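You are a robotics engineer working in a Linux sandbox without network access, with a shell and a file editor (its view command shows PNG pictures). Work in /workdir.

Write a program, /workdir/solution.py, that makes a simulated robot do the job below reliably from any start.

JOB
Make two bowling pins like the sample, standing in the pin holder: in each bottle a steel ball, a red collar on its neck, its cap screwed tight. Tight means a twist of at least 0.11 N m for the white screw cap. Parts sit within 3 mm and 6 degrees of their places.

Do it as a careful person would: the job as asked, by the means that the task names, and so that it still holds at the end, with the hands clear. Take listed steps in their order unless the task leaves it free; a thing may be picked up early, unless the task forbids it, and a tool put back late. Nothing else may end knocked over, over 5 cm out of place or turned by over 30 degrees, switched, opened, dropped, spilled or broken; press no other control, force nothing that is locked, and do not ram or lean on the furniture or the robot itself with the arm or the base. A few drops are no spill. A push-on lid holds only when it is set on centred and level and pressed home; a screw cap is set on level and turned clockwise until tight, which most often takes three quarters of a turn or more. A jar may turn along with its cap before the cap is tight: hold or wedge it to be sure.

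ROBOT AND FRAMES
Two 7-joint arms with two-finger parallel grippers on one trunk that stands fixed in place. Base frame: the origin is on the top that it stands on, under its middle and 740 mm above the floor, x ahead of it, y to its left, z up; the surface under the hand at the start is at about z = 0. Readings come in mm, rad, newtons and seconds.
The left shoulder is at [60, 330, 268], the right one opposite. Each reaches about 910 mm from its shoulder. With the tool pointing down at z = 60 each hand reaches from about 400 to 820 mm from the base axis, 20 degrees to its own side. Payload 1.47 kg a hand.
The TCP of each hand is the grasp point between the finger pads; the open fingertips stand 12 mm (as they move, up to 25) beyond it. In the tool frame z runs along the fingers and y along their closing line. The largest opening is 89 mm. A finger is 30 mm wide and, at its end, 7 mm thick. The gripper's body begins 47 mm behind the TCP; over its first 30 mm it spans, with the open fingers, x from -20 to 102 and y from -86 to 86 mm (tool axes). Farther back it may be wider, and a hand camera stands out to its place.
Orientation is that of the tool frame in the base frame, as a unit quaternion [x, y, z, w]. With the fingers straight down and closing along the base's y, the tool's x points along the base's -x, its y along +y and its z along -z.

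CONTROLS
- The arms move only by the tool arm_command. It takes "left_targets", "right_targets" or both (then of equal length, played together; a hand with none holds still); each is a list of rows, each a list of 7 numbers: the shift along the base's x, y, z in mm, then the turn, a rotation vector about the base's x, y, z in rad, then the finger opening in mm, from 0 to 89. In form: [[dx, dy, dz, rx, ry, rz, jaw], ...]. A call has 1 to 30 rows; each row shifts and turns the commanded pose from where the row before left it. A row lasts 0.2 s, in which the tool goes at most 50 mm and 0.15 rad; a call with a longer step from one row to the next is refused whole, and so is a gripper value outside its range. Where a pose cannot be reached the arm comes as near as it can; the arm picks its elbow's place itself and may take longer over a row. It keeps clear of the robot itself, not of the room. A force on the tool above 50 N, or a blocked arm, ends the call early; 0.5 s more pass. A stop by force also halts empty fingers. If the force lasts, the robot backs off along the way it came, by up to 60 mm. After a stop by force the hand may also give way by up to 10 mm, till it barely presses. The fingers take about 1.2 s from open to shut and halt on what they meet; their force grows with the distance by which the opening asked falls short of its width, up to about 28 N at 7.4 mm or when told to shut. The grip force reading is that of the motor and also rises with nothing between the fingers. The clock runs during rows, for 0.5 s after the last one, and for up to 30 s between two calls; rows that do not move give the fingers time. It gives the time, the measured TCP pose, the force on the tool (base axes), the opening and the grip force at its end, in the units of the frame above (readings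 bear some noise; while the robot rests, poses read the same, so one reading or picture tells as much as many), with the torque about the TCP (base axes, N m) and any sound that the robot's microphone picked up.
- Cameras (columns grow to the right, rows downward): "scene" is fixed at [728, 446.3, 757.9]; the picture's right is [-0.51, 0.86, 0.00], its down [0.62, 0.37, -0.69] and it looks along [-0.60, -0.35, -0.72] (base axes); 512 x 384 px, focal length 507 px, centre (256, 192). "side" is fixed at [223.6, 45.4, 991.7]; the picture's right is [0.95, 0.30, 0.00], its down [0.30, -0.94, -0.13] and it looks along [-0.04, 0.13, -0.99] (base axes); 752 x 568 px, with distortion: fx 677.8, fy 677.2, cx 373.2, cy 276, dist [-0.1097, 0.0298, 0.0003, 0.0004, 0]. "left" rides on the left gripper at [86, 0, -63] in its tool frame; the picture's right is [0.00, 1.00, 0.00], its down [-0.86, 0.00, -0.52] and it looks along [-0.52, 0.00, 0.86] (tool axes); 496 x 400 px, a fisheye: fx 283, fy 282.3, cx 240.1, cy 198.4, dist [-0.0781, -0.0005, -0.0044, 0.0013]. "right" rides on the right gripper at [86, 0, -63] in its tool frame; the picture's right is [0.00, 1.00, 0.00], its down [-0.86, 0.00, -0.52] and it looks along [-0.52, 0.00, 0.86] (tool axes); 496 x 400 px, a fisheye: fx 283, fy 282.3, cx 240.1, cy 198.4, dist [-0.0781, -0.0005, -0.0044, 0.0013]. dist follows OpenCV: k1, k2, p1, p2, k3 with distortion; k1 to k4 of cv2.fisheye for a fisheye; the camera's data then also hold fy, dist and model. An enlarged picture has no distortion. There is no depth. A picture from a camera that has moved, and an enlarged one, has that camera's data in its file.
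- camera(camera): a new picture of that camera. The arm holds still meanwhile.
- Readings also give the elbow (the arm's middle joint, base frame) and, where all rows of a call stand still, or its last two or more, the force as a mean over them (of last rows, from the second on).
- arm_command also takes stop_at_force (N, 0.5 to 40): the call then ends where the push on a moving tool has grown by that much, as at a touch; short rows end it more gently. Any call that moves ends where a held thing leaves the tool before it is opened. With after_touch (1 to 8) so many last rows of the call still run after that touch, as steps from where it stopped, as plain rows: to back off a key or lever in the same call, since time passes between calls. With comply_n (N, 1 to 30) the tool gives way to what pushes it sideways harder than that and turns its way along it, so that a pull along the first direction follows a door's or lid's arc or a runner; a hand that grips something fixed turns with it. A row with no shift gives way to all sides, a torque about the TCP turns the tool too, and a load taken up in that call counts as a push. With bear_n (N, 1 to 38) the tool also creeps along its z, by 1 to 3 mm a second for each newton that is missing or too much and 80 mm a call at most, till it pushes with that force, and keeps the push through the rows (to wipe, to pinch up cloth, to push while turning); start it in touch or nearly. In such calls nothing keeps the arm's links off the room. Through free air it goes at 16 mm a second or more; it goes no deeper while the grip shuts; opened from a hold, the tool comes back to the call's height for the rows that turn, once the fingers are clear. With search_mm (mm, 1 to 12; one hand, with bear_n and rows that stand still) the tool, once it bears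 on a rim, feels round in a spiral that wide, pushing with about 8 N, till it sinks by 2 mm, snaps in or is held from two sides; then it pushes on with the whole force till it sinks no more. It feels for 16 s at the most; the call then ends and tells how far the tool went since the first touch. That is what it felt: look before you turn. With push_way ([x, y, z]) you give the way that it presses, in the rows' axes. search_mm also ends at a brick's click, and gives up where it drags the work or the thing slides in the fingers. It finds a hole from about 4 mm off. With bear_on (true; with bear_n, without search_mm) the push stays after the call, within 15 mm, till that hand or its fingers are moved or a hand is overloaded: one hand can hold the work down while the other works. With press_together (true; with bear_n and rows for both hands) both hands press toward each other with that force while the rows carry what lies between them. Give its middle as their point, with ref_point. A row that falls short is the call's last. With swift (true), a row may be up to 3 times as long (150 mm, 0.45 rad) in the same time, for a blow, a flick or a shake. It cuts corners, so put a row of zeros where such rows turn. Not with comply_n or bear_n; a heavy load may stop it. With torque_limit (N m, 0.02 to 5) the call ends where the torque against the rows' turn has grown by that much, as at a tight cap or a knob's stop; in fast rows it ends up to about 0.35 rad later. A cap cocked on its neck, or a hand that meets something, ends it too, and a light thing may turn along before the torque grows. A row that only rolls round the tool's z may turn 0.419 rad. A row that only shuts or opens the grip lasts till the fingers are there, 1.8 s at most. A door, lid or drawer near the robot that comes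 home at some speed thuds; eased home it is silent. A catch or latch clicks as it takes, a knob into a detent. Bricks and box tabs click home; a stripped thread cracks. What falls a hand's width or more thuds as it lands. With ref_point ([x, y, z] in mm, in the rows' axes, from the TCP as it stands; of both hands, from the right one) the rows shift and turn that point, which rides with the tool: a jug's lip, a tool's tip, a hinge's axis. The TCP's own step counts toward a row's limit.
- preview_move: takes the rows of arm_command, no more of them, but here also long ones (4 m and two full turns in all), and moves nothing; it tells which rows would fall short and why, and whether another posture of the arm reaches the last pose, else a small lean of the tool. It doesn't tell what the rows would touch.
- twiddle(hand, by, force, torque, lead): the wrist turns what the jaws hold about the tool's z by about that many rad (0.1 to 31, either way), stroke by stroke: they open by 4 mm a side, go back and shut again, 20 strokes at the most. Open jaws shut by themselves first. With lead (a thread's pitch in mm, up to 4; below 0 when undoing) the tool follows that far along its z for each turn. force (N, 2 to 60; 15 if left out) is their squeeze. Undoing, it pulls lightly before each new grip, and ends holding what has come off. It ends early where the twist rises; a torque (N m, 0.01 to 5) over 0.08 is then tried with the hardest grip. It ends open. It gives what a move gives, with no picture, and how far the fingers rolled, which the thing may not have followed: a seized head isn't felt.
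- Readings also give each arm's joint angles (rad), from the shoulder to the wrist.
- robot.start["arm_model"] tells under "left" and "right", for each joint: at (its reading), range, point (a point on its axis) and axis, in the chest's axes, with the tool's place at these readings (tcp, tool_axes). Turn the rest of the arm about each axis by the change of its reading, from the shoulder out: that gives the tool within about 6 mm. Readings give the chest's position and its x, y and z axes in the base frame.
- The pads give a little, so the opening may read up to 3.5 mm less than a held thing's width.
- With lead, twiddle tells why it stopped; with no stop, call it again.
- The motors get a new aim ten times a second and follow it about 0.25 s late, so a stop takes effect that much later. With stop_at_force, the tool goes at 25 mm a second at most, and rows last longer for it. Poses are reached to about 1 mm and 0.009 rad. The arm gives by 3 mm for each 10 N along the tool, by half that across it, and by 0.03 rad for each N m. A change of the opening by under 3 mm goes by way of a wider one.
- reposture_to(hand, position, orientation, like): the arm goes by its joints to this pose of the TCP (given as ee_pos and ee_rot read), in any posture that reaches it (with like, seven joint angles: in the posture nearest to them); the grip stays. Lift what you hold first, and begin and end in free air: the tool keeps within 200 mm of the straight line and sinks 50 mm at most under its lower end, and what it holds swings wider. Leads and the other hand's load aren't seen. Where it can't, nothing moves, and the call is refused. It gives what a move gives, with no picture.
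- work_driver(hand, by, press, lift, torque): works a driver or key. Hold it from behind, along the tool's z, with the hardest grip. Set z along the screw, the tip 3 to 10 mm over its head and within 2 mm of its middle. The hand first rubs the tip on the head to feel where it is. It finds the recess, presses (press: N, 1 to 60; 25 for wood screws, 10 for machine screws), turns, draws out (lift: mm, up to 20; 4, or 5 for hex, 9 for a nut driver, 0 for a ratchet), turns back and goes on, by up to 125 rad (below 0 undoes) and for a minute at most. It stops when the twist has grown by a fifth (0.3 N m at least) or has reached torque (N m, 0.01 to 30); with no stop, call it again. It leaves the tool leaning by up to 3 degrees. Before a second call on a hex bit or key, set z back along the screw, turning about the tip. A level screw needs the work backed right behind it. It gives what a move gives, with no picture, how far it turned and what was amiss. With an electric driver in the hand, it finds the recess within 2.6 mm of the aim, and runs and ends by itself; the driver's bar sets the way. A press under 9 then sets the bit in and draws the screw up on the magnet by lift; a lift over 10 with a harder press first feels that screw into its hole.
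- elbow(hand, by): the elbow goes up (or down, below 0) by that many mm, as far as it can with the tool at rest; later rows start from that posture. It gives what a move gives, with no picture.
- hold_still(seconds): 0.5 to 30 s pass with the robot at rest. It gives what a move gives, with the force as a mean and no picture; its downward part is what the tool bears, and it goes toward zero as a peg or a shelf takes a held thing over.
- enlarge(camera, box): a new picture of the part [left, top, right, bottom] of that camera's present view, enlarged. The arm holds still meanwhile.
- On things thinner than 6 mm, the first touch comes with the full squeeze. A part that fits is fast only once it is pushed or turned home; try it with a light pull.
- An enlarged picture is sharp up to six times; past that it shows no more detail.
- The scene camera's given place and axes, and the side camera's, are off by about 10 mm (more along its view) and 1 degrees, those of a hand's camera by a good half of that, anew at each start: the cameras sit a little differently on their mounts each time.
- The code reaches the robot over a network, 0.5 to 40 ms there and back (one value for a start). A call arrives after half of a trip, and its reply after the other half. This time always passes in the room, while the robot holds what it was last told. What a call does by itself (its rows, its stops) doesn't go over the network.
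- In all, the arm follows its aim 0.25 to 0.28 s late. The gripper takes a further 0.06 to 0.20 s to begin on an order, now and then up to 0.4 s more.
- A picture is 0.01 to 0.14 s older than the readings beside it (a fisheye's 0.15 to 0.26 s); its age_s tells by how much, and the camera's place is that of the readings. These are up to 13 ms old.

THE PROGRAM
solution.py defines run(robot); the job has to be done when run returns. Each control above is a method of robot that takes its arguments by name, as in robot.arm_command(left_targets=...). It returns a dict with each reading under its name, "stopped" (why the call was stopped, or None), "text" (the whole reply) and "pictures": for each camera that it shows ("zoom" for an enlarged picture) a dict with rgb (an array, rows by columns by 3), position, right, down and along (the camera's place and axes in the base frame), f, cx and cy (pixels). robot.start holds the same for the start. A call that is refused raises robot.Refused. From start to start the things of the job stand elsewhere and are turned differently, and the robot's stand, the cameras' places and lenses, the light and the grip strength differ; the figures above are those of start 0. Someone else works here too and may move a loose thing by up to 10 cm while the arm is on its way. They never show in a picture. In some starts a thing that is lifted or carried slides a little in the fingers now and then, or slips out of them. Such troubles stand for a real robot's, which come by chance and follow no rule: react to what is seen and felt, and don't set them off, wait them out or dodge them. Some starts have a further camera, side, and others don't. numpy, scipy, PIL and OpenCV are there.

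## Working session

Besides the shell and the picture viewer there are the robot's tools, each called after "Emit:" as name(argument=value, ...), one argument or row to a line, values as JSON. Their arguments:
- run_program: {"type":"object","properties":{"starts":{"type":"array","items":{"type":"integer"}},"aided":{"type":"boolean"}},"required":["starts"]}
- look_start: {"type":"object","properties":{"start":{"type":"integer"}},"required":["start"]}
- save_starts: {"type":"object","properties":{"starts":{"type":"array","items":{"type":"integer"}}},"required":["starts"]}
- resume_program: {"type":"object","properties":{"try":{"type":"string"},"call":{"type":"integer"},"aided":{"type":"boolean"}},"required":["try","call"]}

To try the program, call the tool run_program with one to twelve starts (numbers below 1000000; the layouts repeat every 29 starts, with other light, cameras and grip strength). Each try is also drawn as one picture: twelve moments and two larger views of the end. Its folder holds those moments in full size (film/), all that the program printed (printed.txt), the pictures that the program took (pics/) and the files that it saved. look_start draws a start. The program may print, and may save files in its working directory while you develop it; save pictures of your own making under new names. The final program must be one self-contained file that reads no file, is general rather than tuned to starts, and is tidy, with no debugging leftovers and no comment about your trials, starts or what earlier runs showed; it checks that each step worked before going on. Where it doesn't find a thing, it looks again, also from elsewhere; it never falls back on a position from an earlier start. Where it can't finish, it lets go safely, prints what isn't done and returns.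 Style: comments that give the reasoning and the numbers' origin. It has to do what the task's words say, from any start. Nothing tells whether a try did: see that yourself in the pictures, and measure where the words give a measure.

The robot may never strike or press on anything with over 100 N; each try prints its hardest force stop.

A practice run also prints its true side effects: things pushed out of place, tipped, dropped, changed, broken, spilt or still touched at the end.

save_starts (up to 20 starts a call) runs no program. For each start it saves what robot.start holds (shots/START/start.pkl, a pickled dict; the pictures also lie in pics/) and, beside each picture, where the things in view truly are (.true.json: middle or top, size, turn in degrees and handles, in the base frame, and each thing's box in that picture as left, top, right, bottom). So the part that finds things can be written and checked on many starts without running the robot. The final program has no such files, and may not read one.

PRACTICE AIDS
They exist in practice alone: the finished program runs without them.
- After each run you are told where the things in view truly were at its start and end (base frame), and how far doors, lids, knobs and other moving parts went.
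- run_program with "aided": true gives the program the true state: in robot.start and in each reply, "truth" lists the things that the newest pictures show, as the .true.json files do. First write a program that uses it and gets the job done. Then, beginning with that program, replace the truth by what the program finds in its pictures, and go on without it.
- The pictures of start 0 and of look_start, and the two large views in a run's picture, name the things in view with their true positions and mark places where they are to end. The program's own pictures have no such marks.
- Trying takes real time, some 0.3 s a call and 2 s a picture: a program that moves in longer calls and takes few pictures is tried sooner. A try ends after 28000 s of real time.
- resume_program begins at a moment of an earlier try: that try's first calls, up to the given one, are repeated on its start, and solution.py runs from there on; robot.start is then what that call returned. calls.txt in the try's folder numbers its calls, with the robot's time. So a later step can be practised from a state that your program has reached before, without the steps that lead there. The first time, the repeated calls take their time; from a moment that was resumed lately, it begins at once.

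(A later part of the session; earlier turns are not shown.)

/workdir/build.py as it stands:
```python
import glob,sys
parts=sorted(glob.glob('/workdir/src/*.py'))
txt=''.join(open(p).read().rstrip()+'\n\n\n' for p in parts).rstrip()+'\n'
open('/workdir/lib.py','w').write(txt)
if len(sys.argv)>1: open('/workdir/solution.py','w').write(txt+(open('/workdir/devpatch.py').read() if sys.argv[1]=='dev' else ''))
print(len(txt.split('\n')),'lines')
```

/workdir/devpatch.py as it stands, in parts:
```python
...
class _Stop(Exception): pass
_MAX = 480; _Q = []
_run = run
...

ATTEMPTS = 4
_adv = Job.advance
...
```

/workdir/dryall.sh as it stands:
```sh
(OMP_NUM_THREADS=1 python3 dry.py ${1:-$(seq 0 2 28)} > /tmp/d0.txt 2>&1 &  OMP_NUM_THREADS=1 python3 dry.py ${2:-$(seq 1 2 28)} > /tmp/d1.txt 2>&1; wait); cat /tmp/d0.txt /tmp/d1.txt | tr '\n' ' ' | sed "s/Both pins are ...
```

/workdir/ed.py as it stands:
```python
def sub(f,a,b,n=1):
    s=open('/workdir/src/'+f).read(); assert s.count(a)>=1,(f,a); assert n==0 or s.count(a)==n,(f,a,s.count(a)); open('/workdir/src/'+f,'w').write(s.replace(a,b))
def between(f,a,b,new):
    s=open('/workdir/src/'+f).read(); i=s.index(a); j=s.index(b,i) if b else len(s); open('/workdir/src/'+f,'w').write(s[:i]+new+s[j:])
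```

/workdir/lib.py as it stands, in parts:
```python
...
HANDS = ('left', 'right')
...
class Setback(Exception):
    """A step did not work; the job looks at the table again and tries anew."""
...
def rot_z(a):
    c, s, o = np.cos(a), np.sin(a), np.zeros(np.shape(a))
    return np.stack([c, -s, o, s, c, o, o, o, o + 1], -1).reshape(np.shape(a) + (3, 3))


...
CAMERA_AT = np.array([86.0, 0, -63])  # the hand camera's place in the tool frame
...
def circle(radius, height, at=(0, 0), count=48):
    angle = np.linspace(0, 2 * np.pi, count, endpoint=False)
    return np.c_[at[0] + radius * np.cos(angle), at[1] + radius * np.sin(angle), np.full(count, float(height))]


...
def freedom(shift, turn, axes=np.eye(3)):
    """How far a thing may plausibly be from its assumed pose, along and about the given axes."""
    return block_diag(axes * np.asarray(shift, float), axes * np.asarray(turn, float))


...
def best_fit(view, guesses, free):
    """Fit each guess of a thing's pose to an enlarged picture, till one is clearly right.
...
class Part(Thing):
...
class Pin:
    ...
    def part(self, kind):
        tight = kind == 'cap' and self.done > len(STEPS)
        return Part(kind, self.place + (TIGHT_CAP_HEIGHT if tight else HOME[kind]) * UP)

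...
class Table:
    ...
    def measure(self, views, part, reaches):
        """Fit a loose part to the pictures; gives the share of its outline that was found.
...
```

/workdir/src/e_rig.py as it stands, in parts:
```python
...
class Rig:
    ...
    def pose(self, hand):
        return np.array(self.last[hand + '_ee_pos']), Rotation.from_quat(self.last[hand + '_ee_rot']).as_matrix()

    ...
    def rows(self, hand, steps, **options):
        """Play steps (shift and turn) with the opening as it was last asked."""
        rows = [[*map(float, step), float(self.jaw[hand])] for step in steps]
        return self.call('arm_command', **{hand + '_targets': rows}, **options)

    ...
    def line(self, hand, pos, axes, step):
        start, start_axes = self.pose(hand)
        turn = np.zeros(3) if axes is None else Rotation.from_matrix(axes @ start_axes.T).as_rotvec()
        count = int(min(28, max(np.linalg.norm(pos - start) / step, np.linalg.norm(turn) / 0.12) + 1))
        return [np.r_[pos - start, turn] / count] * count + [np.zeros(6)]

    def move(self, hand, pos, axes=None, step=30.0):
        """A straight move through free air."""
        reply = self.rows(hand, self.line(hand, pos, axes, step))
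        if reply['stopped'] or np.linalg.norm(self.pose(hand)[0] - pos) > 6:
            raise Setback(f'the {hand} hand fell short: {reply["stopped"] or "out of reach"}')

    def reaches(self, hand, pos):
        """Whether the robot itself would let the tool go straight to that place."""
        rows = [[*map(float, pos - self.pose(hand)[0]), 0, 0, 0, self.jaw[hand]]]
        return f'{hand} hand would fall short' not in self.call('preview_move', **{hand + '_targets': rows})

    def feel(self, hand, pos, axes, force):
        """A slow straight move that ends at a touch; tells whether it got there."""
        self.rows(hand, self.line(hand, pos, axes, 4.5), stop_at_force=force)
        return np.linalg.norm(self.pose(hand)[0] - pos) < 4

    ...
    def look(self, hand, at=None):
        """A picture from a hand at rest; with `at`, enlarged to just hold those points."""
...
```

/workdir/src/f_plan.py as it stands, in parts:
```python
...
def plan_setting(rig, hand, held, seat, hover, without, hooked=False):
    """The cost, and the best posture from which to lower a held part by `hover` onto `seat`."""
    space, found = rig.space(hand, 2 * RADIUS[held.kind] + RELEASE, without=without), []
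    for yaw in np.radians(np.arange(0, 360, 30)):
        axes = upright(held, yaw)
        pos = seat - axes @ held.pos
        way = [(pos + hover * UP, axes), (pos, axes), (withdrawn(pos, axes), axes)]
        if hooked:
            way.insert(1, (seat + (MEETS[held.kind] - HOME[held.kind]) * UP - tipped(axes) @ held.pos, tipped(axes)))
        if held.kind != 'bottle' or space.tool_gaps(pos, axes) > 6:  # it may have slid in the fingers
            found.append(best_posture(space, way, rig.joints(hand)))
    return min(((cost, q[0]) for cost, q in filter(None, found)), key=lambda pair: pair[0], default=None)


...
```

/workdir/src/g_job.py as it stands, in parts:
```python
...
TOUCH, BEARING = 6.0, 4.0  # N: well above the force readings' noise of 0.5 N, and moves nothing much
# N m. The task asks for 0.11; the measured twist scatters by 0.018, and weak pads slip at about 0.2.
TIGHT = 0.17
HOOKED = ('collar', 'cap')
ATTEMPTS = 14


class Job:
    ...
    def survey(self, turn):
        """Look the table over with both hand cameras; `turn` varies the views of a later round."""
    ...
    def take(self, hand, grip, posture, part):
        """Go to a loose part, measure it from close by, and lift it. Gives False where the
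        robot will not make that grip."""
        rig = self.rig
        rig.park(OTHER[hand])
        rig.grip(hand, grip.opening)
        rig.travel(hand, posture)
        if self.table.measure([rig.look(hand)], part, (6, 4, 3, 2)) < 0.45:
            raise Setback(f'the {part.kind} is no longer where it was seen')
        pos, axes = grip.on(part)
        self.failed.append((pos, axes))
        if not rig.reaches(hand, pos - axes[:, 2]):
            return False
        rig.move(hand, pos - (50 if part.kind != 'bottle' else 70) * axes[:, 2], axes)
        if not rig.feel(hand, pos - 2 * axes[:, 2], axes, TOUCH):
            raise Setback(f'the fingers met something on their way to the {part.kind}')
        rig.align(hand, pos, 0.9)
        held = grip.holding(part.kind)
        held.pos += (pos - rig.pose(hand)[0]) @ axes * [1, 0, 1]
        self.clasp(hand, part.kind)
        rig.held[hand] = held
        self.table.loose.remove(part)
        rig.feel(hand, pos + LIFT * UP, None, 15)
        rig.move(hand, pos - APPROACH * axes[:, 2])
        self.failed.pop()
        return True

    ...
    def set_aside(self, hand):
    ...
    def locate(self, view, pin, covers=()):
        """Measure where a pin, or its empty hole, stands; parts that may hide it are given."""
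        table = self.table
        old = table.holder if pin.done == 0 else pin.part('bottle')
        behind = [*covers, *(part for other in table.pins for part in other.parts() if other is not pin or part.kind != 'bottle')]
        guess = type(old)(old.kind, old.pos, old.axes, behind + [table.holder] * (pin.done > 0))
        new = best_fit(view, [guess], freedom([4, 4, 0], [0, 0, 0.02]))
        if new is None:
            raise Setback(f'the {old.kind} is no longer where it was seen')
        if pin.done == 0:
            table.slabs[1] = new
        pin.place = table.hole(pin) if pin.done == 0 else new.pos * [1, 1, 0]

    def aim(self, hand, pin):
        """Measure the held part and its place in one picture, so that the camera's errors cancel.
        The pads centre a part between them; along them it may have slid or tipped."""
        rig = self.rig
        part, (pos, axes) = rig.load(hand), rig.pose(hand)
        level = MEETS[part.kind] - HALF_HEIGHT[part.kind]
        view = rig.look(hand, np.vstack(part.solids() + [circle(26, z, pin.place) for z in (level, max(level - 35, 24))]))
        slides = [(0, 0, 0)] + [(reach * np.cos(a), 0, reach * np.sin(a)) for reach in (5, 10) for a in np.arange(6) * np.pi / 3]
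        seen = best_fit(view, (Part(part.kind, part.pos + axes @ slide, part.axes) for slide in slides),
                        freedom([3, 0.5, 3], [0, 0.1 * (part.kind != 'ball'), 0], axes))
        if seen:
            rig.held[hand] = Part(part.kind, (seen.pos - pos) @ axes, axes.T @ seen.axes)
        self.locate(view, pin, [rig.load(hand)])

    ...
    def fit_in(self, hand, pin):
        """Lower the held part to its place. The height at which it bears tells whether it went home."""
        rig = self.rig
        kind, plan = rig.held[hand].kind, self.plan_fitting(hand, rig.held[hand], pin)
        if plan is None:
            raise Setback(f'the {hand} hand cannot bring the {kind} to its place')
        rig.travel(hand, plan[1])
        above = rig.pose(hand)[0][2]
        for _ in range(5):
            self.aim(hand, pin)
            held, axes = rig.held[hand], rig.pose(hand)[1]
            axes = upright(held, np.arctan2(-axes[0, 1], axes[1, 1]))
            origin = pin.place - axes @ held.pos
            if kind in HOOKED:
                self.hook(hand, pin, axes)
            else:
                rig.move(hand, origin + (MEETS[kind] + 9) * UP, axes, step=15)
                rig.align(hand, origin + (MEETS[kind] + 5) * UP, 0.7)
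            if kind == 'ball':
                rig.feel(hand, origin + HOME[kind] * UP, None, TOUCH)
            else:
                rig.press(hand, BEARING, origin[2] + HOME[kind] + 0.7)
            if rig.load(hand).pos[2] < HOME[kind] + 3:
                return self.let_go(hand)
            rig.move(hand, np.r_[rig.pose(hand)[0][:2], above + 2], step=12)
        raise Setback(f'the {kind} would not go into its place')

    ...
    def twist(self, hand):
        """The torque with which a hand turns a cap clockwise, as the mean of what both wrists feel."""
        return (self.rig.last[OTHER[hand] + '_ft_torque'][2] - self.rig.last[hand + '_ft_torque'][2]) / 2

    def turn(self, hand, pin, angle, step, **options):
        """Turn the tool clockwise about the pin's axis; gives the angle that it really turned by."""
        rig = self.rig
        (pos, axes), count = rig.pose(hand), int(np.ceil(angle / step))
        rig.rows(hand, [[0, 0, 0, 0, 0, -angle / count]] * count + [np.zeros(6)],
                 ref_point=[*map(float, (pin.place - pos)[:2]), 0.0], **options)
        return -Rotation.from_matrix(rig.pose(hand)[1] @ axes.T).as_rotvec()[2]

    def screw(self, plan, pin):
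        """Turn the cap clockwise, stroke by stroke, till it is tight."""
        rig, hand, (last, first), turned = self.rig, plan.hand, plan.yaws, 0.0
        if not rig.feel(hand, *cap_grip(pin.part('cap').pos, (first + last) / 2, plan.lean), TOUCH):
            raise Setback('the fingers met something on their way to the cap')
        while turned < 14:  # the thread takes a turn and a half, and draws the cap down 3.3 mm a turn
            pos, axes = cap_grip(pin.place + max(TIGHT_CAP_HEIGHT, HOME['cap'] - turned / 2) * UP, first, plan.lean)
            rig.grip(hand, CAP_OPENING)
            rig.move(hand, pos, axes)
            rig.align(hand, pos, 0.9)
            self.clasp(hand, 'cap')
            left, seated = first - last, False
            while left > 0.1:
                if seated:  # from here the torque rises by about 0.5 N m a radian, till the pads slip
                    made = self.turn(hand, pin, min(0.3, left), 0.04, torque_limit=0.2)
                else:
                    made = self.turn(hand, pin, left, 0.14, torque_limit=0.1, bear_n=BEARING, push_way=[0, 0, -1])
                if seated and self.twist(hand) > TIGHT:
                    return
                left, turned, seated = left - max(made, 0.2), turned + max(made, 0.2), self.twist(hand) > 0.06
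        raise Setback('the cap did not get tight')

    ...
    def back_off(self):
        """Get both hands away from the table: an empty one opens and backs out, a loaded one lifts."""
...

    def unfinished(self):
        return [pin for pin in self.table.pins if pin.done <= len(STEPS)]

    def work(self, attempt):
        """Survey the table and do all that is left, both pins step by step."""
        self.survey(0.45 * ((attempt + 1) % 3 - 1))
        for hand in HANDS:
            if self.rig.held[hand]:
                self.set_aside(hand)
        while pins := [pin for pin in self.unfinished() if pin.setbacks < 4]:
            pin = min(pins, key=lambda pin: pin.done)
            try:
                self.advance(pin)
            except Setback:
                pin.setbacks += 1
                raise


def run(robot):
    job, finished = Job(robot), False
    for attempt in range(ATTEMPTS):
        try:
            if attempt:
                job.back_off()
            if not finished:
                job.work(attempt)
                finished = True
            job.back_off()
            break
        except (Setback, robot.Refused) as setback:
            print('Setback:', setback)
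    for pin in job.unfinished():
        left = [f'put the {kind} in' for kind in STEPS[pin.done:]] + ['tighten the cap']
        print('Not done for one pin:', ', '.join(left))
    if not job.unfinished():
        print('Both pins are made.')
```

View /workdir/v/m.png

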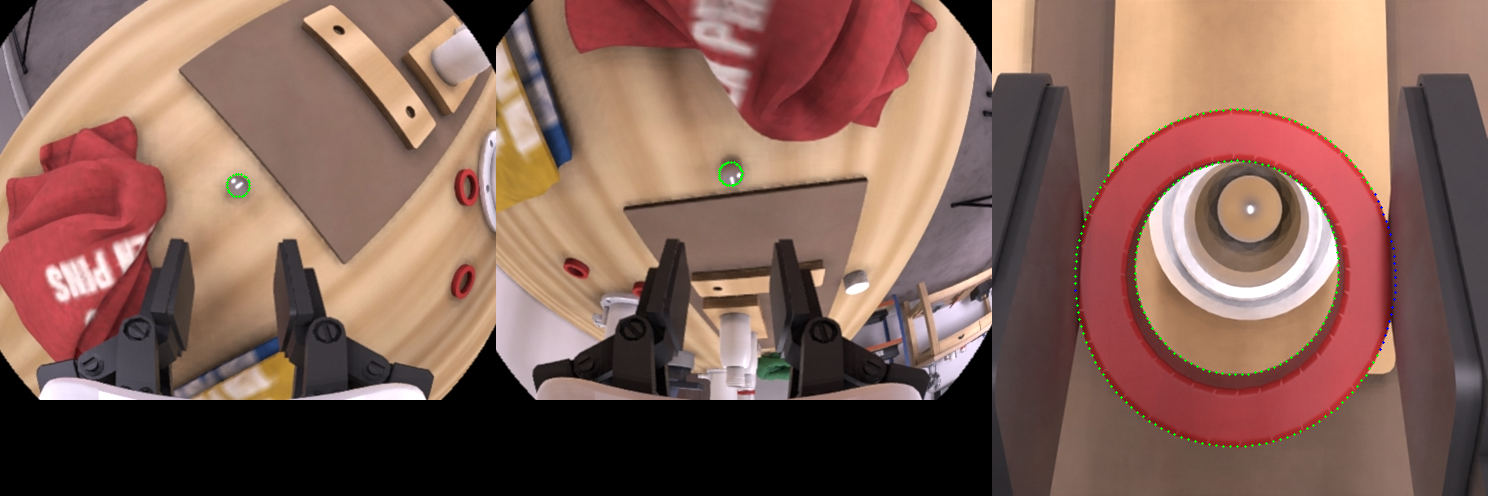

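```bash
cd /workdir && cat src/d_find.py
```

```text
# ---------------------------------------------------------------- the things

# All sizes were measured from calibrated pictures. Flat things: half sizes and top height.
SLABS = {'board': ((250.25, 100.15), 6.0), 'holder': ((80, 35), 24.0), 'strip': ((70, 20), 18.0)}
HOLE_OFFSET, HOLE_RADIUS, HOLE_FLOOR = 43.0, 20.7, 12.0
SAMPLE_BLOCK_TOP = 30.0
# The parts as convex pieces turned from profiles: (radius, height above the part's middle).
PROFILES = {
    'bottle': [[(15.5, -56), (19, -54), (20, -49), (20, 8), (19.5, 12), (18.6, 18), (17.1, 24), (15.7, 28)], [(11.4, 28), (11.9, 44), (11.9, 53), (11.4, 56)]],
    'cap': [[(15.7, -9.5), (15.9, -7.7), (15.75, 8.4), (14.7, 9.5)]],
    'collar': [[(18.5, -5), (18.5, 5)]],
    'ball': [[(7.9 * np.cos(a), 7.9 * np.sin(a)) for a in np.linspace(-1.45, 1.45, 15)]]}
SOLIDS = {kind: [np.vstack([circle(*knot) for knot in piece]) for piece in pieces] for kind, pieces in PROFILES.items()}
RADIUS = {'bottle': 20.0, 'cap': 15.5, 'collar': 18.5, 'ball': 8.0}
HALF_HEIGHT = {'bottle': 56.0, 'cap': 9.5, 'collar': 5.0, 'ball': 8.0}
MOUTH_RADIUS, NECK_RADIUS, BORE = 9.7, 11.9, 12.7  # the bore is that of a collar
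STEPS = ('bottle', 'ball', 'collar', 'cap')  # in the order in which they go in; then the cap is tightened
# Heights of a part's middle in the holder: where it first meets its place, and where it is home.
# The ball is let go in the mouth. A cap rests on the thread, and sinks as it is screwed on.
MEETS = {'bottle': 80.0, 'ball': 132.0, 'collar': 129.0, 'cap': 133.5}
HOME = {'bottle': 68.0, 'ball': 134.0, 'collar': 101.0, 'cap': 122.0}
TIGHT_CAP_HEIGHT = 117.5
# The same parts as spheres, for keeping a carried one clear of things.
SPHERES = {'bottle': chain((0, 0, -37, 20), (0, 0, 10, 20), (0, 0, 44, 12)), 'ball': np.array([[0, 0, 0, 8.0]]),
           'cap': np.c_[circle(6, 0, count=6), [9] * 6], 'collar': np.c_[circle(13, 0, count=8), [4.8] * 8]}


class Thing:
    """A thing's kind and pose. Slabs have their origin on the table, parts in their middle.
    `behind` lists parts that may hide it in a picture."""

    def __init__(self, kind, pos, axes=np.eye(3), behind=()):
        self.kind, self.pos, self.axes, self.behind = kind, np.array(pos, float), axes, behind

    def world(self, points):
        return np.asarray(points, float) @ self.axes.T + self.pos


class Slab(Thing):
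    def outlines(self, view):
        half, top = SLABS[self.kind]
        if self.kind == 'board':
            return [silhouette(view, self.solids()[0], 8, 'light', -1)]
        holes = (-HOLE_OFFSET, HOLE_OFFSET) if self.kind == 'holder' else ()
        return [polygon(self.world(rectangle(half, top)), 4, 'light')] + [
            polygon(self.world(circle(HOLE_RADIUS, top, (x, 0))), 3, 'light', -1) for x in holes]

    def solids(self):
        half, top = SLABS[self.kind]
        return [self.world(np.vstack([rectangle(half, 0), rectangle(half, top)]))]

    def covers(self, points, margin=0.0):
        return (abs(((points - self.pos) @ self.axes)[..., :2]) < np.add(SLABS[self.kind][0], margin)).all(-1)

    def blocks(self):
        half, top = SLABS[self.kind]
        return [block(self.pos, top, half=half, yaw=np.arctan2(self.axes[1, 0], self.axes[0, 0]))]


class Part(Thing):
    @property
    def axis(self):
        return self.axes[:, 2]

    @property
    def tilt(self):
        return float(np.arccos(np.clip(self.axis[2], -1, 1)))

    def solids(self):
        return [self.world(solid) for solid in SOLIDS[self.kind]]

    def holds(self, point, margin=6.0):
        local = (point - self.pos) @ self.axes
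        return np.hypot(*local[:2]) < RADIUS[self.kind] + margin and abs(local[2]) < HALF_HEIGHT[self.kind] + margin

    def blocks(self):
        tops = [solid[:, 2].max() for solid in self.solids()]
        if self.tilt > 0.8:
            return [block(self.pos, max(tops), half=(HALF_HEIGHT[self.kind], RADIUS[self.kind]),
                          yaw=np.arctan2(self.axis[1], self.axis[0]))]
        return [block(self.pos, top, max(knot[0] for knot in piece)) for top, piece in zip(tops, PROFILES[self.kind])]

    def outlines(self, view):
        """From afar only the silhouette's hue tells; an enlarged picture shows every edge."""
        sharp = view.fisheye is None
        shade = 'colour' if sharp else {'collar': 'redness', 'ball': 'steel'}.get(self.kind, 'whiteness')
        spacing = 0.8 if sharp else max(1.2, np.linalg.norm(self.pos - view.pos) / 100)
        solids, half = self.solids(), HALF_HEIGHT[self.kind]
        facing = unit(view.pos - self.world([0, 0, half])) @ self.axis
        found = [silhouette(view, solid, spacing, shade) for solid in solids]
        if self.kind == 'bottle':
            found = [edge.only(overlap(view, edge.points, other) < -1) for edge, other in zip(found, solids[::-1])]
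            if facing > (0.15 if sharp else 0.5):
                found.append(polygon(self.world(circle(MOUTH_RADIUS, half)), spacing, 'light', -1))
        if self.kind == 'collar':  # one sees through it where both ends of the bore are open
            ends = [self.world(circle(BORE, side * half)) for side in (1, -1)]
            for end, other in zip(ends, ends[::-1]):
                edge = polygon(end, spacing, shade, -1)
                found.append(edge.only(overlap(view, edge.points, other) > 0))
        return found


# ---------------------------------------------------------------- finding them

def plane(xs, ys):
    return np.stack(np.meshgrid(xs, ys, [0.0], indexing='ij'), -1)[:, :, 0]


CELL = 2.5
GRID = plane(np.arange(-60, 600, CELL), np.arange(-320, 800, CELL))  # the table within reach


def top_views(views, shades, height):
    """Maps of the table at a height: each shade's mean over the views that see the spot,
    and the number of those views."""
    points = (GRID + np.multiply.outer(height, UP)).astype(np.float32)
    total = 0
    for view in views:
        values = view.sample(np.dstack([view.reach()] + [view.shade(name) for name in shades]), points)
        seen = values[..., :1] > np.linalg.norm(points - view.pos.astype(np.float32), axis=-1, keepdims=True)
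        values[..., 0] = 1
        total = total + values * seen
    return np.moveaxis(total[..., 1:] / np.maximum(total[..., :1], 1), 2, 0), total[..., 0]


def disc(outer, inner=-1.0):
    span = np.arange(-int(outer / CELL), int(outer / CELL) + 1) * CELL
    distance = np.hypot(*np.meshgrid(span, span))
    return ((distance <= outer) & (distance > inner)).astype(np.uint8)


def mean_over(image, shape):
    return cv2.filter2D(image, -1, shape.astype(np.float32) / shape.sum(), borderType=cv2.BORDER_REPLICATE)


def spot(image, inner, outer):
    """By how much a disc stands out from a ring around it."""
    return mean_over(image, disc(inner)) - mean_over(image, disc(outer + 5, outer))


def peaks(score, least, apart, most=6):
    """Grid indices of the highest separate peaks."""
    score, found = score.copy(), []
    while len(found) < most and score.max() > least:
        found.append(np.unravel_index(score.argmax(), score.shape))
        score[np.linalg.norm(GRID - GRID[found[-1]], axis=-1) < apart] = 0
    return found


def find_slab(kind, light, seen, allowed):
    """The place and turn at which the slab's rim stands out most from the band around it."""
    sign, count = -1 if kind == 'board' else 1, int(np.hypot(*SLABS[kind][0]) / CELL / 2) + 5
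    # Clipped to the range from board to wood, so that black or white things count no more.
    light = np.clip(light, *np.percentile(light[seen > 2], [20, 75]))[::2, ::2].astype(np.float32)
    offsets = plane(*[np.arange(-count, count + 1) * 2 * CELL] * 2)
    found = []
    for yaw in np.radians(np.arange(0, 180, 3)):
        slab = Slab(kind, np.zeros(3), rot_z(yaw))
        inner, edge, outer = (slab.covers(offsets, margin) for margin in (-15, 0, 15))
        score = sign * (mean_over(light, edge & ~inner) - mean_over(light, outer & ~edge))
        score[~allowed[::2, ::2]] = -np.inf
        slab.pos = GRID[::2, ::2].reshape(-1, 3)[score.argmax()]
        found.append((score.max(), slab))
    return max(found, key=lambda pair: pair[0])[1]


def calibrate(views):
    """Find the flat things, and from their known sizes the cameras' true places and colours."""
    (light,), seen = top_views(views, ['log light'], SLABS['board'][1])
    board = find_slab('board', light, seen, seen > 3)
    (light,), seen = top_views(views, ['log light'], SLABS['holder'][1])
    holder = find_slab('holder', light, seen, board.covers(GRID, -20))
    strip = find_slab('strip', light, seen, board.covers(GRID, -20) & ~holder.covers(GRID, 20))
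    lenses = list(dict.fromkeys(view.lens for view in views))
    flat = freedom([30, 30, 0], [0, 0, 0.1])
    fit(views, [board], [flat], (16, 12), lenses)
    if fit(views, [board, holder, strip], [flat] * 3, (8, 5, 3, 2), lenses)[0] < 0.7:
        for lens in lenses:
            lens.fix = np.zeros(6)
        raise Setback('the work board and the holder were not found')
    around = polygon(board.world(rectangle(np.add(SLABS['board'][0], 25), 0)), 6, 'light').points
    for lens in lenses:
        lens.wood = 4 + np.median(np.vstack([view.sample(view.rgb, around)[~view.hidden(around)]
                                             for view in views if view.lens is lens]), 0).astype(np.float32)
    for view in views:
        view.nearest, view.shades = None, {}
    return board, holder, strip


def tilted(azimuth, tilt):
    return rot_z(azimuth) @ rot_y(tilt)


def cloth_domes(cloth):
    """Spheres, sunk half into the table, that cover the clothes; these are up to 80 mm high."""
    left, domes = np.minimum(cv2.distanceTransform(cloth, cv2.DIST_L2, 5) * CELL, 75), []
    while left.max() > 20:
        index = np.unravel_index(left.argmax(), left.shape)
        domes.append([*GRID[index], left[index] + 5])
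        left[np.linalg.norm(GRID - GRID[index], axis=-1) < left[index]] = 0
    return np.reshape(domes, (-1, 4))


@dataclass(eq=False)
class Pin:
    """One hole of the holder: where its axis meets the table, how many steps are done there,
    and how often the next one has failed."""
    side: int
    place: np.ndarray = None
    done: int = 0
    setbacks: int = 0

    def part(self, kind):
        tight = kind == 'cap' and self.done > len(STEPS)
        return Part(kind, self.place + (TIGHT_CAP_HEIGHT if tight else HOME[kind]) * UP)

    def parts(self):
        return [self.part(kind) for kind in STEPS[:self.done] if kind != 'ball']


class Table:
    """What is known of the things on the table."""

    def __init__(self):
        self.slabs, self.sample, self.loose, self.domes = [], None, [], np.zeros((0, 4))
        self.pins, self.known = [Pin(-1), Pin(1)], False

    @property
    def holder(self):
        return self.slabs[1]

    def hole(self, pin):
        return self.holder.world([pin.side * HOLE_OFFSET, 0, 0])

    def side(self, part):
        """How far a part lies along the row of the holes."""
        return (part.pos - self.holder.pos) @ self.holder.axes[:, 0]

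    def walls(self):
        """The wall behind the robot, and the one at the table's left end."""
        return -170.0, self.slabs[0].pos[1] + 700 if self.slabs else 810.0

    def blocks(self, without=()):
        if not self.known:  # nothing on the table is higher than the sample
            return [block((300, 200), 150, half=(250, 500))]
        found = [block(self.sample.pos, 146, 20), block(self.sample.pos, SAMPLE_BLOCK_TOP + 2, half=(29, 29))]
        for thing in self.slabs + self.loose + [part for pin in self.pins if pin not in without for part in pin.parts()]:
            found += [] if thing in without else thing.blocks()
        return found

    def free_spots(self):
        """Places on the board with room for a hand, those that both hands reach best first."""
        board = self.slabs[0]
        spots = board.world(plane(np.arange(-210, 211, 30), np.arange(-60, 61, 30)).reshape(-1, 3))
        spots = spots[block_distance(spots, np.array(self.blocks([board]))) > 50] + SLABS['board'][1] * UP
        return sorted(spots, key=lambda spot: flat_gap(spot, (380, 120)))[:4]

    def support(self, points, margin=0.0):
        """The height of what lies under the points."""
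        return np.max([SLABS[slab.kind][1] * slab.covers(points, margin) for slab in self.slabs], axis=0)

    def rest(self, part):
        """Bring a fitted pose in line with gravity. A cap or collar may rest aslant on the
        board's edge, and a ball on a collar."""
        if part.kind == 'ball':
            rims = [other.pos[2] + HALF_HEIGHT['collar'] for other in self.loose
                    if other.kind == 'collar' and 8 < flat_gap(other.pos, part.pos) < RADIUS['collar'] + 2]
            floors = np.array(rims + [self.support(part.pos, margin) for margin in (-2, 2)]) + RADIUS['ball']
            part.pos[2] = floors[0] if rims else floors[np.argmin(abs(floors - part.pos[2]))]
            return
        under = self.support(circle(RADIUS[part.kind], 0, part.pos))
        level = part.tilt < 0.07 or (part.tilt < 0.5 and np.ptp(under) == 0)
        part.axes = np.eye(3) if level else tilted(np.arctan2(part.axis[1], part.axis[0]), part.tilt)
        points = np.vstack(part.solids())
        part.pos[2] -= (points[:, 2] - self.support(points, -3)).min()

    def measure(self, views, part, reaches):
        """Fit a loose part to the pictures; gives the share of its outline that was found.
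        One picture alone does not tell the height or the slant."""
        several, lies = len(views) > 1, part.tilt > 0.8
        slant = 0.2 * (several and part.kind in ('cap', 'collar'))
        height = 5 * (several and part.kind != 'bottle')
        share, count = fit(views, [part], [freedom([8, 8, height], [slant, slant, 0.2 * lies])], reaches)
        if several:
            self.rest(part)
        return share if count > 20 else 0.0

    def update(self, views):
        """Take in a survey. After the first, the holder may have been moved, with or without its pins."""
        if not self.slabs:
            self.slabs = list(calibrate(views))
        else:
            self.holder.behind = [part for pin in self.pins for part in pin.parts()]
            flat = freedom([30, 30, 0], [0, 0, 0.1])
            if fit(views, [self.holder], [flat], (8, 5, 3, 2))[0] < 0.6:
                (light,), seen = top_views(views, ['log light'], SLABS['holder'][1])
                moved = find_slab('holder', light, seen, self.holder.covers(GRID, 100))
                moved.axes = moved.axes @ (HALF_TURN if moved.axes[:, 0] @ self.holder.axes[:, 0] < 0 else np.eye(3))
                if fit(views, [moved], [flat], (8, 5, 3, 2))[0] < 0.4:
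                    raise Setback('the holder was not found')
                self.slabs[1] = moved
        self.find_parts(views)
        self.known = True

    def find_parts(self, views):
        """Find the loose parts, the sample and the clothes. A spot counts as filled where the
        views agree on a part's colour there; the part's outline then has to fit them too."""
        floor = self.support(GRID)
        (low, red, dyed), seen = top_views(views, ['white', 'red', 'dyed'], floor + 8)
        middle, neck = (top_views(views, ['white'], z)[0][0] for z in (floor + 19, 100.0))
        shoulder, collared = top_views(views, ['white', 'red'], 65.0)[0]
        if self.sample is None:  # it stands on a block, and so is the tallest
            tall = mean_over(np.minimum(shoulder, top_views(views, ['white'], 138.0)[0][0]), disc(10)) * (floor > 0)
            place = GRID.reshape(-1, 3)[tall.argmax()]
            self.sample = Part('bottle', place + (SAMPLE_BLOCK_TOP + HALF_HEIGHT['bottle']) * UP)
            fit(views, [self.sample], [freedom([8, 8, 0], [0, 0, 0])], (8, 5, 3))
        for pin in self.pins:
            pin.place = self.hole(pin)
            stands = (shoulder + collared)[np.linalg.norm(GRID - pin.place, axis=-1) < 10].mean() > 0.6
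            pin.done = max(1, pin.done) if stands else 0
        cloth = ndimage.binary_fill_holes(cv2.morphologyEx(np.uint8(dyed > 0.5), cv2.MORPH_CLOSE, disc(5)))
        cloth = cv2.morphologyEx(np.uint8(cloth), cv2.MORPH_OPEN, disc(23))
        self.domes = cloth_domes(cloth)
        # Wide pale areas are the floor beyond the table's edge.
        pale = cv2.morphologyEx(np.uint8((low > 0.4) | (seen < 2)), cv2.MORPH_OPEN, disc(32))
        free = (cloth == 0) & (cv2.dilate(pale, disc(5)) == 0) & (seen >= 2) & (GRID[..., 0] > -10)
        taken = [(self.sample.pos, 32), ((0, 0), 55)] + [(SHOULDER[hand], 70) for hand in HANDS]
        for place, radius in taken + [(pin.place, 26) for pin in self.pins if pin.done]:
            free &= np.linalg.norm(GRID[..., :2] - place[:2], axis=-1) > radius

        offsets, yaws, bars = plane(*[np.arange(-20, 21) * CELL] * 2), np.radians(np.arange(0, 180, 12)), []
        for yaw in yaws:
            along, across, _ = np.moveaxis(abs(offsets @ rot_z(yaw)), 2, 0)
            bars.append(mean_over(middle, (along < 40) & (across < 15))
                        - mean_over(middle, (along < 35) & (abs(across - 29) < 4)))
        bar_yaw = yaws[np.argmax(bars, 0)]
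        # Largest first, since a piece of a bottle would also pass for a cap or a ball.
        searches = [('bottle', False, spot(np.minimum.reduce([middle, shoulder, neck]), 10, 33), 0.5),
                    ('bottle', True, np.max(bars, 0), 0.5),
                    ('cap', False, spot(low, 13, 21), 0.5),
                    ('collar', False, mean_over(red, disc(18, 11)) - mean_over(red, disc(27, 23)), 0.3),
                    ('ball', False, np.maximum(spot(low, 5, 10), spot(middle, 5, 10)), 0.55)]
        self.loose = []
        for kind, lies, score, least in searches:
            for index in peaks(score * free, least, 1.6 * RADIUS[kind]):
                place = GRID[index] + floor[index] * UP
                if kind != 'collar' and any(p.kind != 'collar' and p.holds(place + 10 * UP) for p in self.loose):
                    continue
                if lies:  # the neck, at one end or the other, shifts the middle toward it
                    ways = [tilted(bar_yaw[index] + turn, np.pi / 2) for turn in (0, np.pi)]
                    tried = [Part(kind, place + RADIUS[kind] * UP + 8 * axes[:, 2], axes) for axes in ways]
                else:
                    tried = [Part(kind, place + HALF_HEIGHT[kind] * UP)]
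                shares = [self.measure(views, part, (8, 5, 3, 2) if kind == 'bottle' else (4, 3, 2)) for part in tried]
                # A ball is too small for its outline to tell much, but its spot is unmistakable.
                if score[index] > 0.72 if kind == 'ball' else max(shares) > 0.55:
                    self.loose.append(tried[int(np.argmax(shares))])
```

```bash
cd /workdir && cat > /tmp/e.py <<'E'
from ed import *
g='src/g_job.py'
sub(g,"""        if self.table.measure([rig.look(hand)], part, (6, 4, 3, 2)) < 0.45:
""","""        # A ball mirrors the table along its rim, so less of its outline shows.
        if self.table.measure([rig.look(hand)], part, (6, 4, 3, 2)) < (0.25 if part.kind == 'ball' else 0.45):
""")
sub(g,"""        guess = type(old)(old.kind, old.pos, old.axes, behind + [table.holder] * (pin.done > 0))
        new = best_fit(view, [guess], freedom([4, 4, 0], [0, 0, 0.02]))
""","""        behind += [table.holder] * (pin.done > 0)
        new = best_fit(view, (type(old)(old.kind, old.pos + shift, old.axes, behind) for shift in NEARBY),
                       freedom([4, 4, 0], [0, 0, 0.02]))
""")
sub(g,"""        slides = [(0, 0, 0)] + [(reach * np.cos(a), 0, reach * np.sin(a)) for reach in (5, 10) for a in np.arange(6) * np.pi / 3]
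        seen = best_fit(view, (Part(part.kind, part.pos + axes @ slide, part.axes) for slide in slides),
""","""        seen = best_fit(view, (Part(part.kind, part.pos + axes @ slide, part.axes) for slide in NEARBY[:, [0, 2, 1]]),
""")
sub(g,"""HOOKED = ('collar', 'cap')
""","""HOOKED = ('collar', 'cap')
NEARBY = np.vstack([np.zeros(3), circle(5, 0, count=6), circle(10, 0, count=10)])  # a fit finds its way from 3 mm off
""")
sub(g,"""        above = rig.pose(hand)[0][2]
""","""        above = rig.pose(hand)
""")
sub(g,"""            rig.move(hand, np.r_[rig.pose(hand)[0][:2], above + 2], step=12)
""","""            rig.feel(hand, np.r_[rig.pose(hand)[0][:2], above[0][2]], None, 15)
            rig.move(hand, *above)
""")
between(g,"            left, seated = first - last, False","        raise Setback('the cap did not get tight')","""            left, twists = first - last, [0.0]
            while left > 0.1:
                # A stop by torque lets the wrists relax. So a seated cap is turned on in plain small
                # steps, each adding about 0.07 N m, after which the twist stands and can be read.
                if twists[-1] > 0.06:
                    made = self.turn(hand, pin, 0.06, 0.03)
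                else:
                    made = self.turn(hand, pin, left, 0.14, torque_limit=0.1, bear_n=BEARING, push_way=[0, 0, -1])
                twists.append(self.twist(hand))
                if sum(twists[-3:]) > 3 * TIGHT:
                    return
                left, turned = left - max(made, 0.1), turned + max(made, 0.2)
""")
sub(g,"""# N m. The task asks for 0.11; the measured twist scatters by 0.018, and weak pads slip at about 0.2.
TIGHT = 0.17
""","""# N m. The task asks for 0.11; the mean of three readings scatters by 0.01, and weak pads slip at about 0.2.
TIGHT = 0.15
""")
between(g,"def run(robot):","    for pin in job.unfinished():\n        left =","""def persist(robot, action, times):
    \"\"\"Call action(attempt) till it goes through.\"\"\"
    for attempt in range(times):
        try:
            return action(attempt)
        except (Setback, robot.Refused) as setback:
            print('Setback:', setback)


def run(robot):
    job = Job(robot)
    persist(robot, job.work, ATTEMPTS)
    persist(robot, lambda attempt: job.finish(), 4)
""")
sub(g,"""        self.survey(0.45 * ((attempt + 1) % 3 - 1))
        for hand in HANDS:
            if self.rig.held[hand]:
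                self.set_aside(hand)
""","""        if attempt:
            self.back_off()
        self.survey(0.45 * ((attempt + 1) % 3 - 1))
        self.empty_hands()
""")
sub(g,"""    def unfinished(self):""","""    def empty_hands(self):
        for hand in HANDS:
            if self.rig.held[hand]:
                self.set_aside(hand)

    def finish(self):
        self.back_off()
        self.empty_hands()
        self.back_off()

    def unfinished(self):""")
f='src/f_plan.py'
sub(f,"""        if hooked:
            way.insert(1,""","""        if hooked:  # from straight above, the camera would see nothing of the neck under the part
            ahead, sight = rot_z(yaw)[:, 0], axes @ (held.pos - CAMERA_AT)
            way[0] = way[0][0] + max(0, 34 - 40 * (sight @ ahead) / -sight[2]) * ahead, axes
            way.insert(1,""")
r='src/e_rig.py'
between(r,'''        """A straight move through free air."""''',"    def reaches(",'''        """A straight move through free air. A wide turn may end some millimetres off, and is then made good."""
        for _ in range(2):
            stopped = self.rows(hand, self.line(hand, pos, axes, step))['stopped']
            if stopped:
                raise Setback(f'the {hand} hand was stopped: {stopped}')
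            if np.linalg.norm(self.pose(hand)[0] - pos) < 6:
                return
        raise Setback(f'the {hand} hand cannot reach that far')

''')
E
python3 /tmp/e.py && cat ed.py && sed -n '/def screw/,/def tighten/p;/^def persist/,$p' src/g_job.py && sed -n '/def move/,/def feel/p' src/e_rig.py
```

```text
Traceback (most recent call last):
  File "/tmp/e.py", line 3, in <module>
    sub(g,"""        if self.table.measure([rig.look(hand)], part, (6, 4, 3, 2)) < 0.45:
    ~~~^^^^^^^^^^^^^^^^^^^^^^^^^^^^^^^^^^^^^^^^^^^^^^^^^^^^^^^^^^^^^^^^^^^^^^^^^^^^^^^^^
  File "/workdir/ed.py", line 2, in sub
    s=open('/workdir/src/'+f).read(); assert s.count(a)>=1,(f,a); assert n==0 or s.count(a)==n,(f,a,s.count(a)); open('/workdir/src/'+f,'w').write(s.replace(a,b))
      ~~~~^^^^^^^^^^^^^^^^^^^
FileNotFoundError: [Errno 2] No such file or directory: '/workdir/src/src/g_job.py'
```

```bash
cd /workdir && cat ed.py && sed -i "s#'src/#'#" /tmp/e.py && PYTHONPATH=. python3 /tmp/e.py && sed -n '/def screw/,/def tighten/p;/^def persist/,$p' src/g_job.py && sed -n '/def move/,/def feel/p' src/e_rig.py
```

```text
def sub(f,a,b,n=1):
    s=open('/workdir/src/'+f).read(); assert s.count(a)>=1,(f,a); assert n==0 or s.count(a)==n,(f,a,s.count(a)); open('/workdir/src/'+f,'w').write(s.replace(a,b))
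def between(f,a,b,new):
    s=open('/workdir/src/'+f).read(); i=s.index(a); j=s.index(b,i) if b else len(s); open('/workdir/src/'+f,'w').write(s[:i]+new+s[j:])
    def screw(self, plan, pin):
        """Turn the cap clockwise, stroke by stroke, till it is tight."""
        rig, hand, (last, first), turned = self.rig, plan.hand, plan.yaws, 0.0
        if not rig.feel(hand, *cap_grip(pin.part('cap').pos, (first + last) / 2, plan.lean), TOUCH):
            raise Setback('the fingers met something on their way to the cap')
        while turned < 14:  # the thread takes a turn and a half, and draws the cap down 3.3 mm a turn
            pos, axes = cap_grip(pin.place + max(TIGHT_CAP_HEIGHT, HOME['cap'] - turned / 2) * UP, first, plan.lean)
            rig.grip(hand, CAP_OPENING)
            rig.move(hand, pos, axes)
            rig.align(hand, pos, 0.9)
            self.clasp(hand, 'cap')
            left, twists = first - last, [0.0]
            while left > 0.1:
                # A stop by torque lets the wrists relax. So a seated cap is turned on in plain small
                # steps, each adding about 0.07 N m, after which the twist stands and can be read.
                if twists[-1] > 0.06:
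                    made = self.turn(hand, pin, 0.06, 0.03)
                else:
                    made = self.turn(hand, pin, left, 0.14, torque_limit=0.1, bear_n=BEARING, push_way=[0, 0, -1])
                twists.append(self.twist(hand))
                if sum(twists[-3:]) > 3 * TIGHT:
                    return
                left, turned = left - max(made, 0.1), turned + max(made, 0.2)
        raise Setback('the cap did not get tight')

    def tighten(self, pin):
def persist(robot, action, times):
    """Call action(attempt) till it goes through."""
    for attempt in range(times):
        try:
            return action(attempt)
        except (Setback, robot.Refused) as setback:
            print('Setback:', setback)


def run(robot):
    job = Job(robot)
    persist(robot, job.work, ATTEMPTS)
    persist(robot, lambda attempt: job.finish(), 4)
    for pin in job.unfinished():
        left = [f'put the {kind} in' for kind in STEPS[pin.done:]] + ['tighten the cap']
        print('Not done for one pin:', ', '.join(left))
    if not job.unfinished():
        print('Both pins are made.')
    def move(self, hand, pos, axes=None, step=30.0):
        """A straight move through free air. A wide turn may end some millimetres off, and is then made good."""
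        for _ in range(2):
            stopped = self.rows(hand, self.line(hand, pos, axes, step))['stopped']
            if stopped:
                raise Setback(f'the {hand} hand was stopped: {stopped}')
            if np.linalg.norm(self.pose(hand)[0] - pos) < 6:
                return
        raise Setback(f'the {hand} hand cannot reach that far')

    def reaches(self, hand, pos):
        """Whether the robot itself would let the tool go straight to that place."""
        rows = [[*map(float, pos - self.pose(hand)[0]), 0, 0, 0, self.jaw[hand]]]
        return f'{hand} hand would fall short' not in self.call('preview_move', **{hand + '_targets': rows})

    def feel(self, hand, pos, axes, force):
```

```bash
cd /workdir && sed -i 's/_MAX = 480/_MAX = 650/; s/^ATTEMPTS = 4/ATTEMPTS = 6/' devpatch.py && python3 build.py dev && bash dryall.sh "0 12" "20 3" 2>&1 | tail -8
```

```text
1743 lines
0: ok 45+190 15s 12: ok 51+202 18s 20: aside cap ok 50+194 21s 3: ok 46+179 17s 
```

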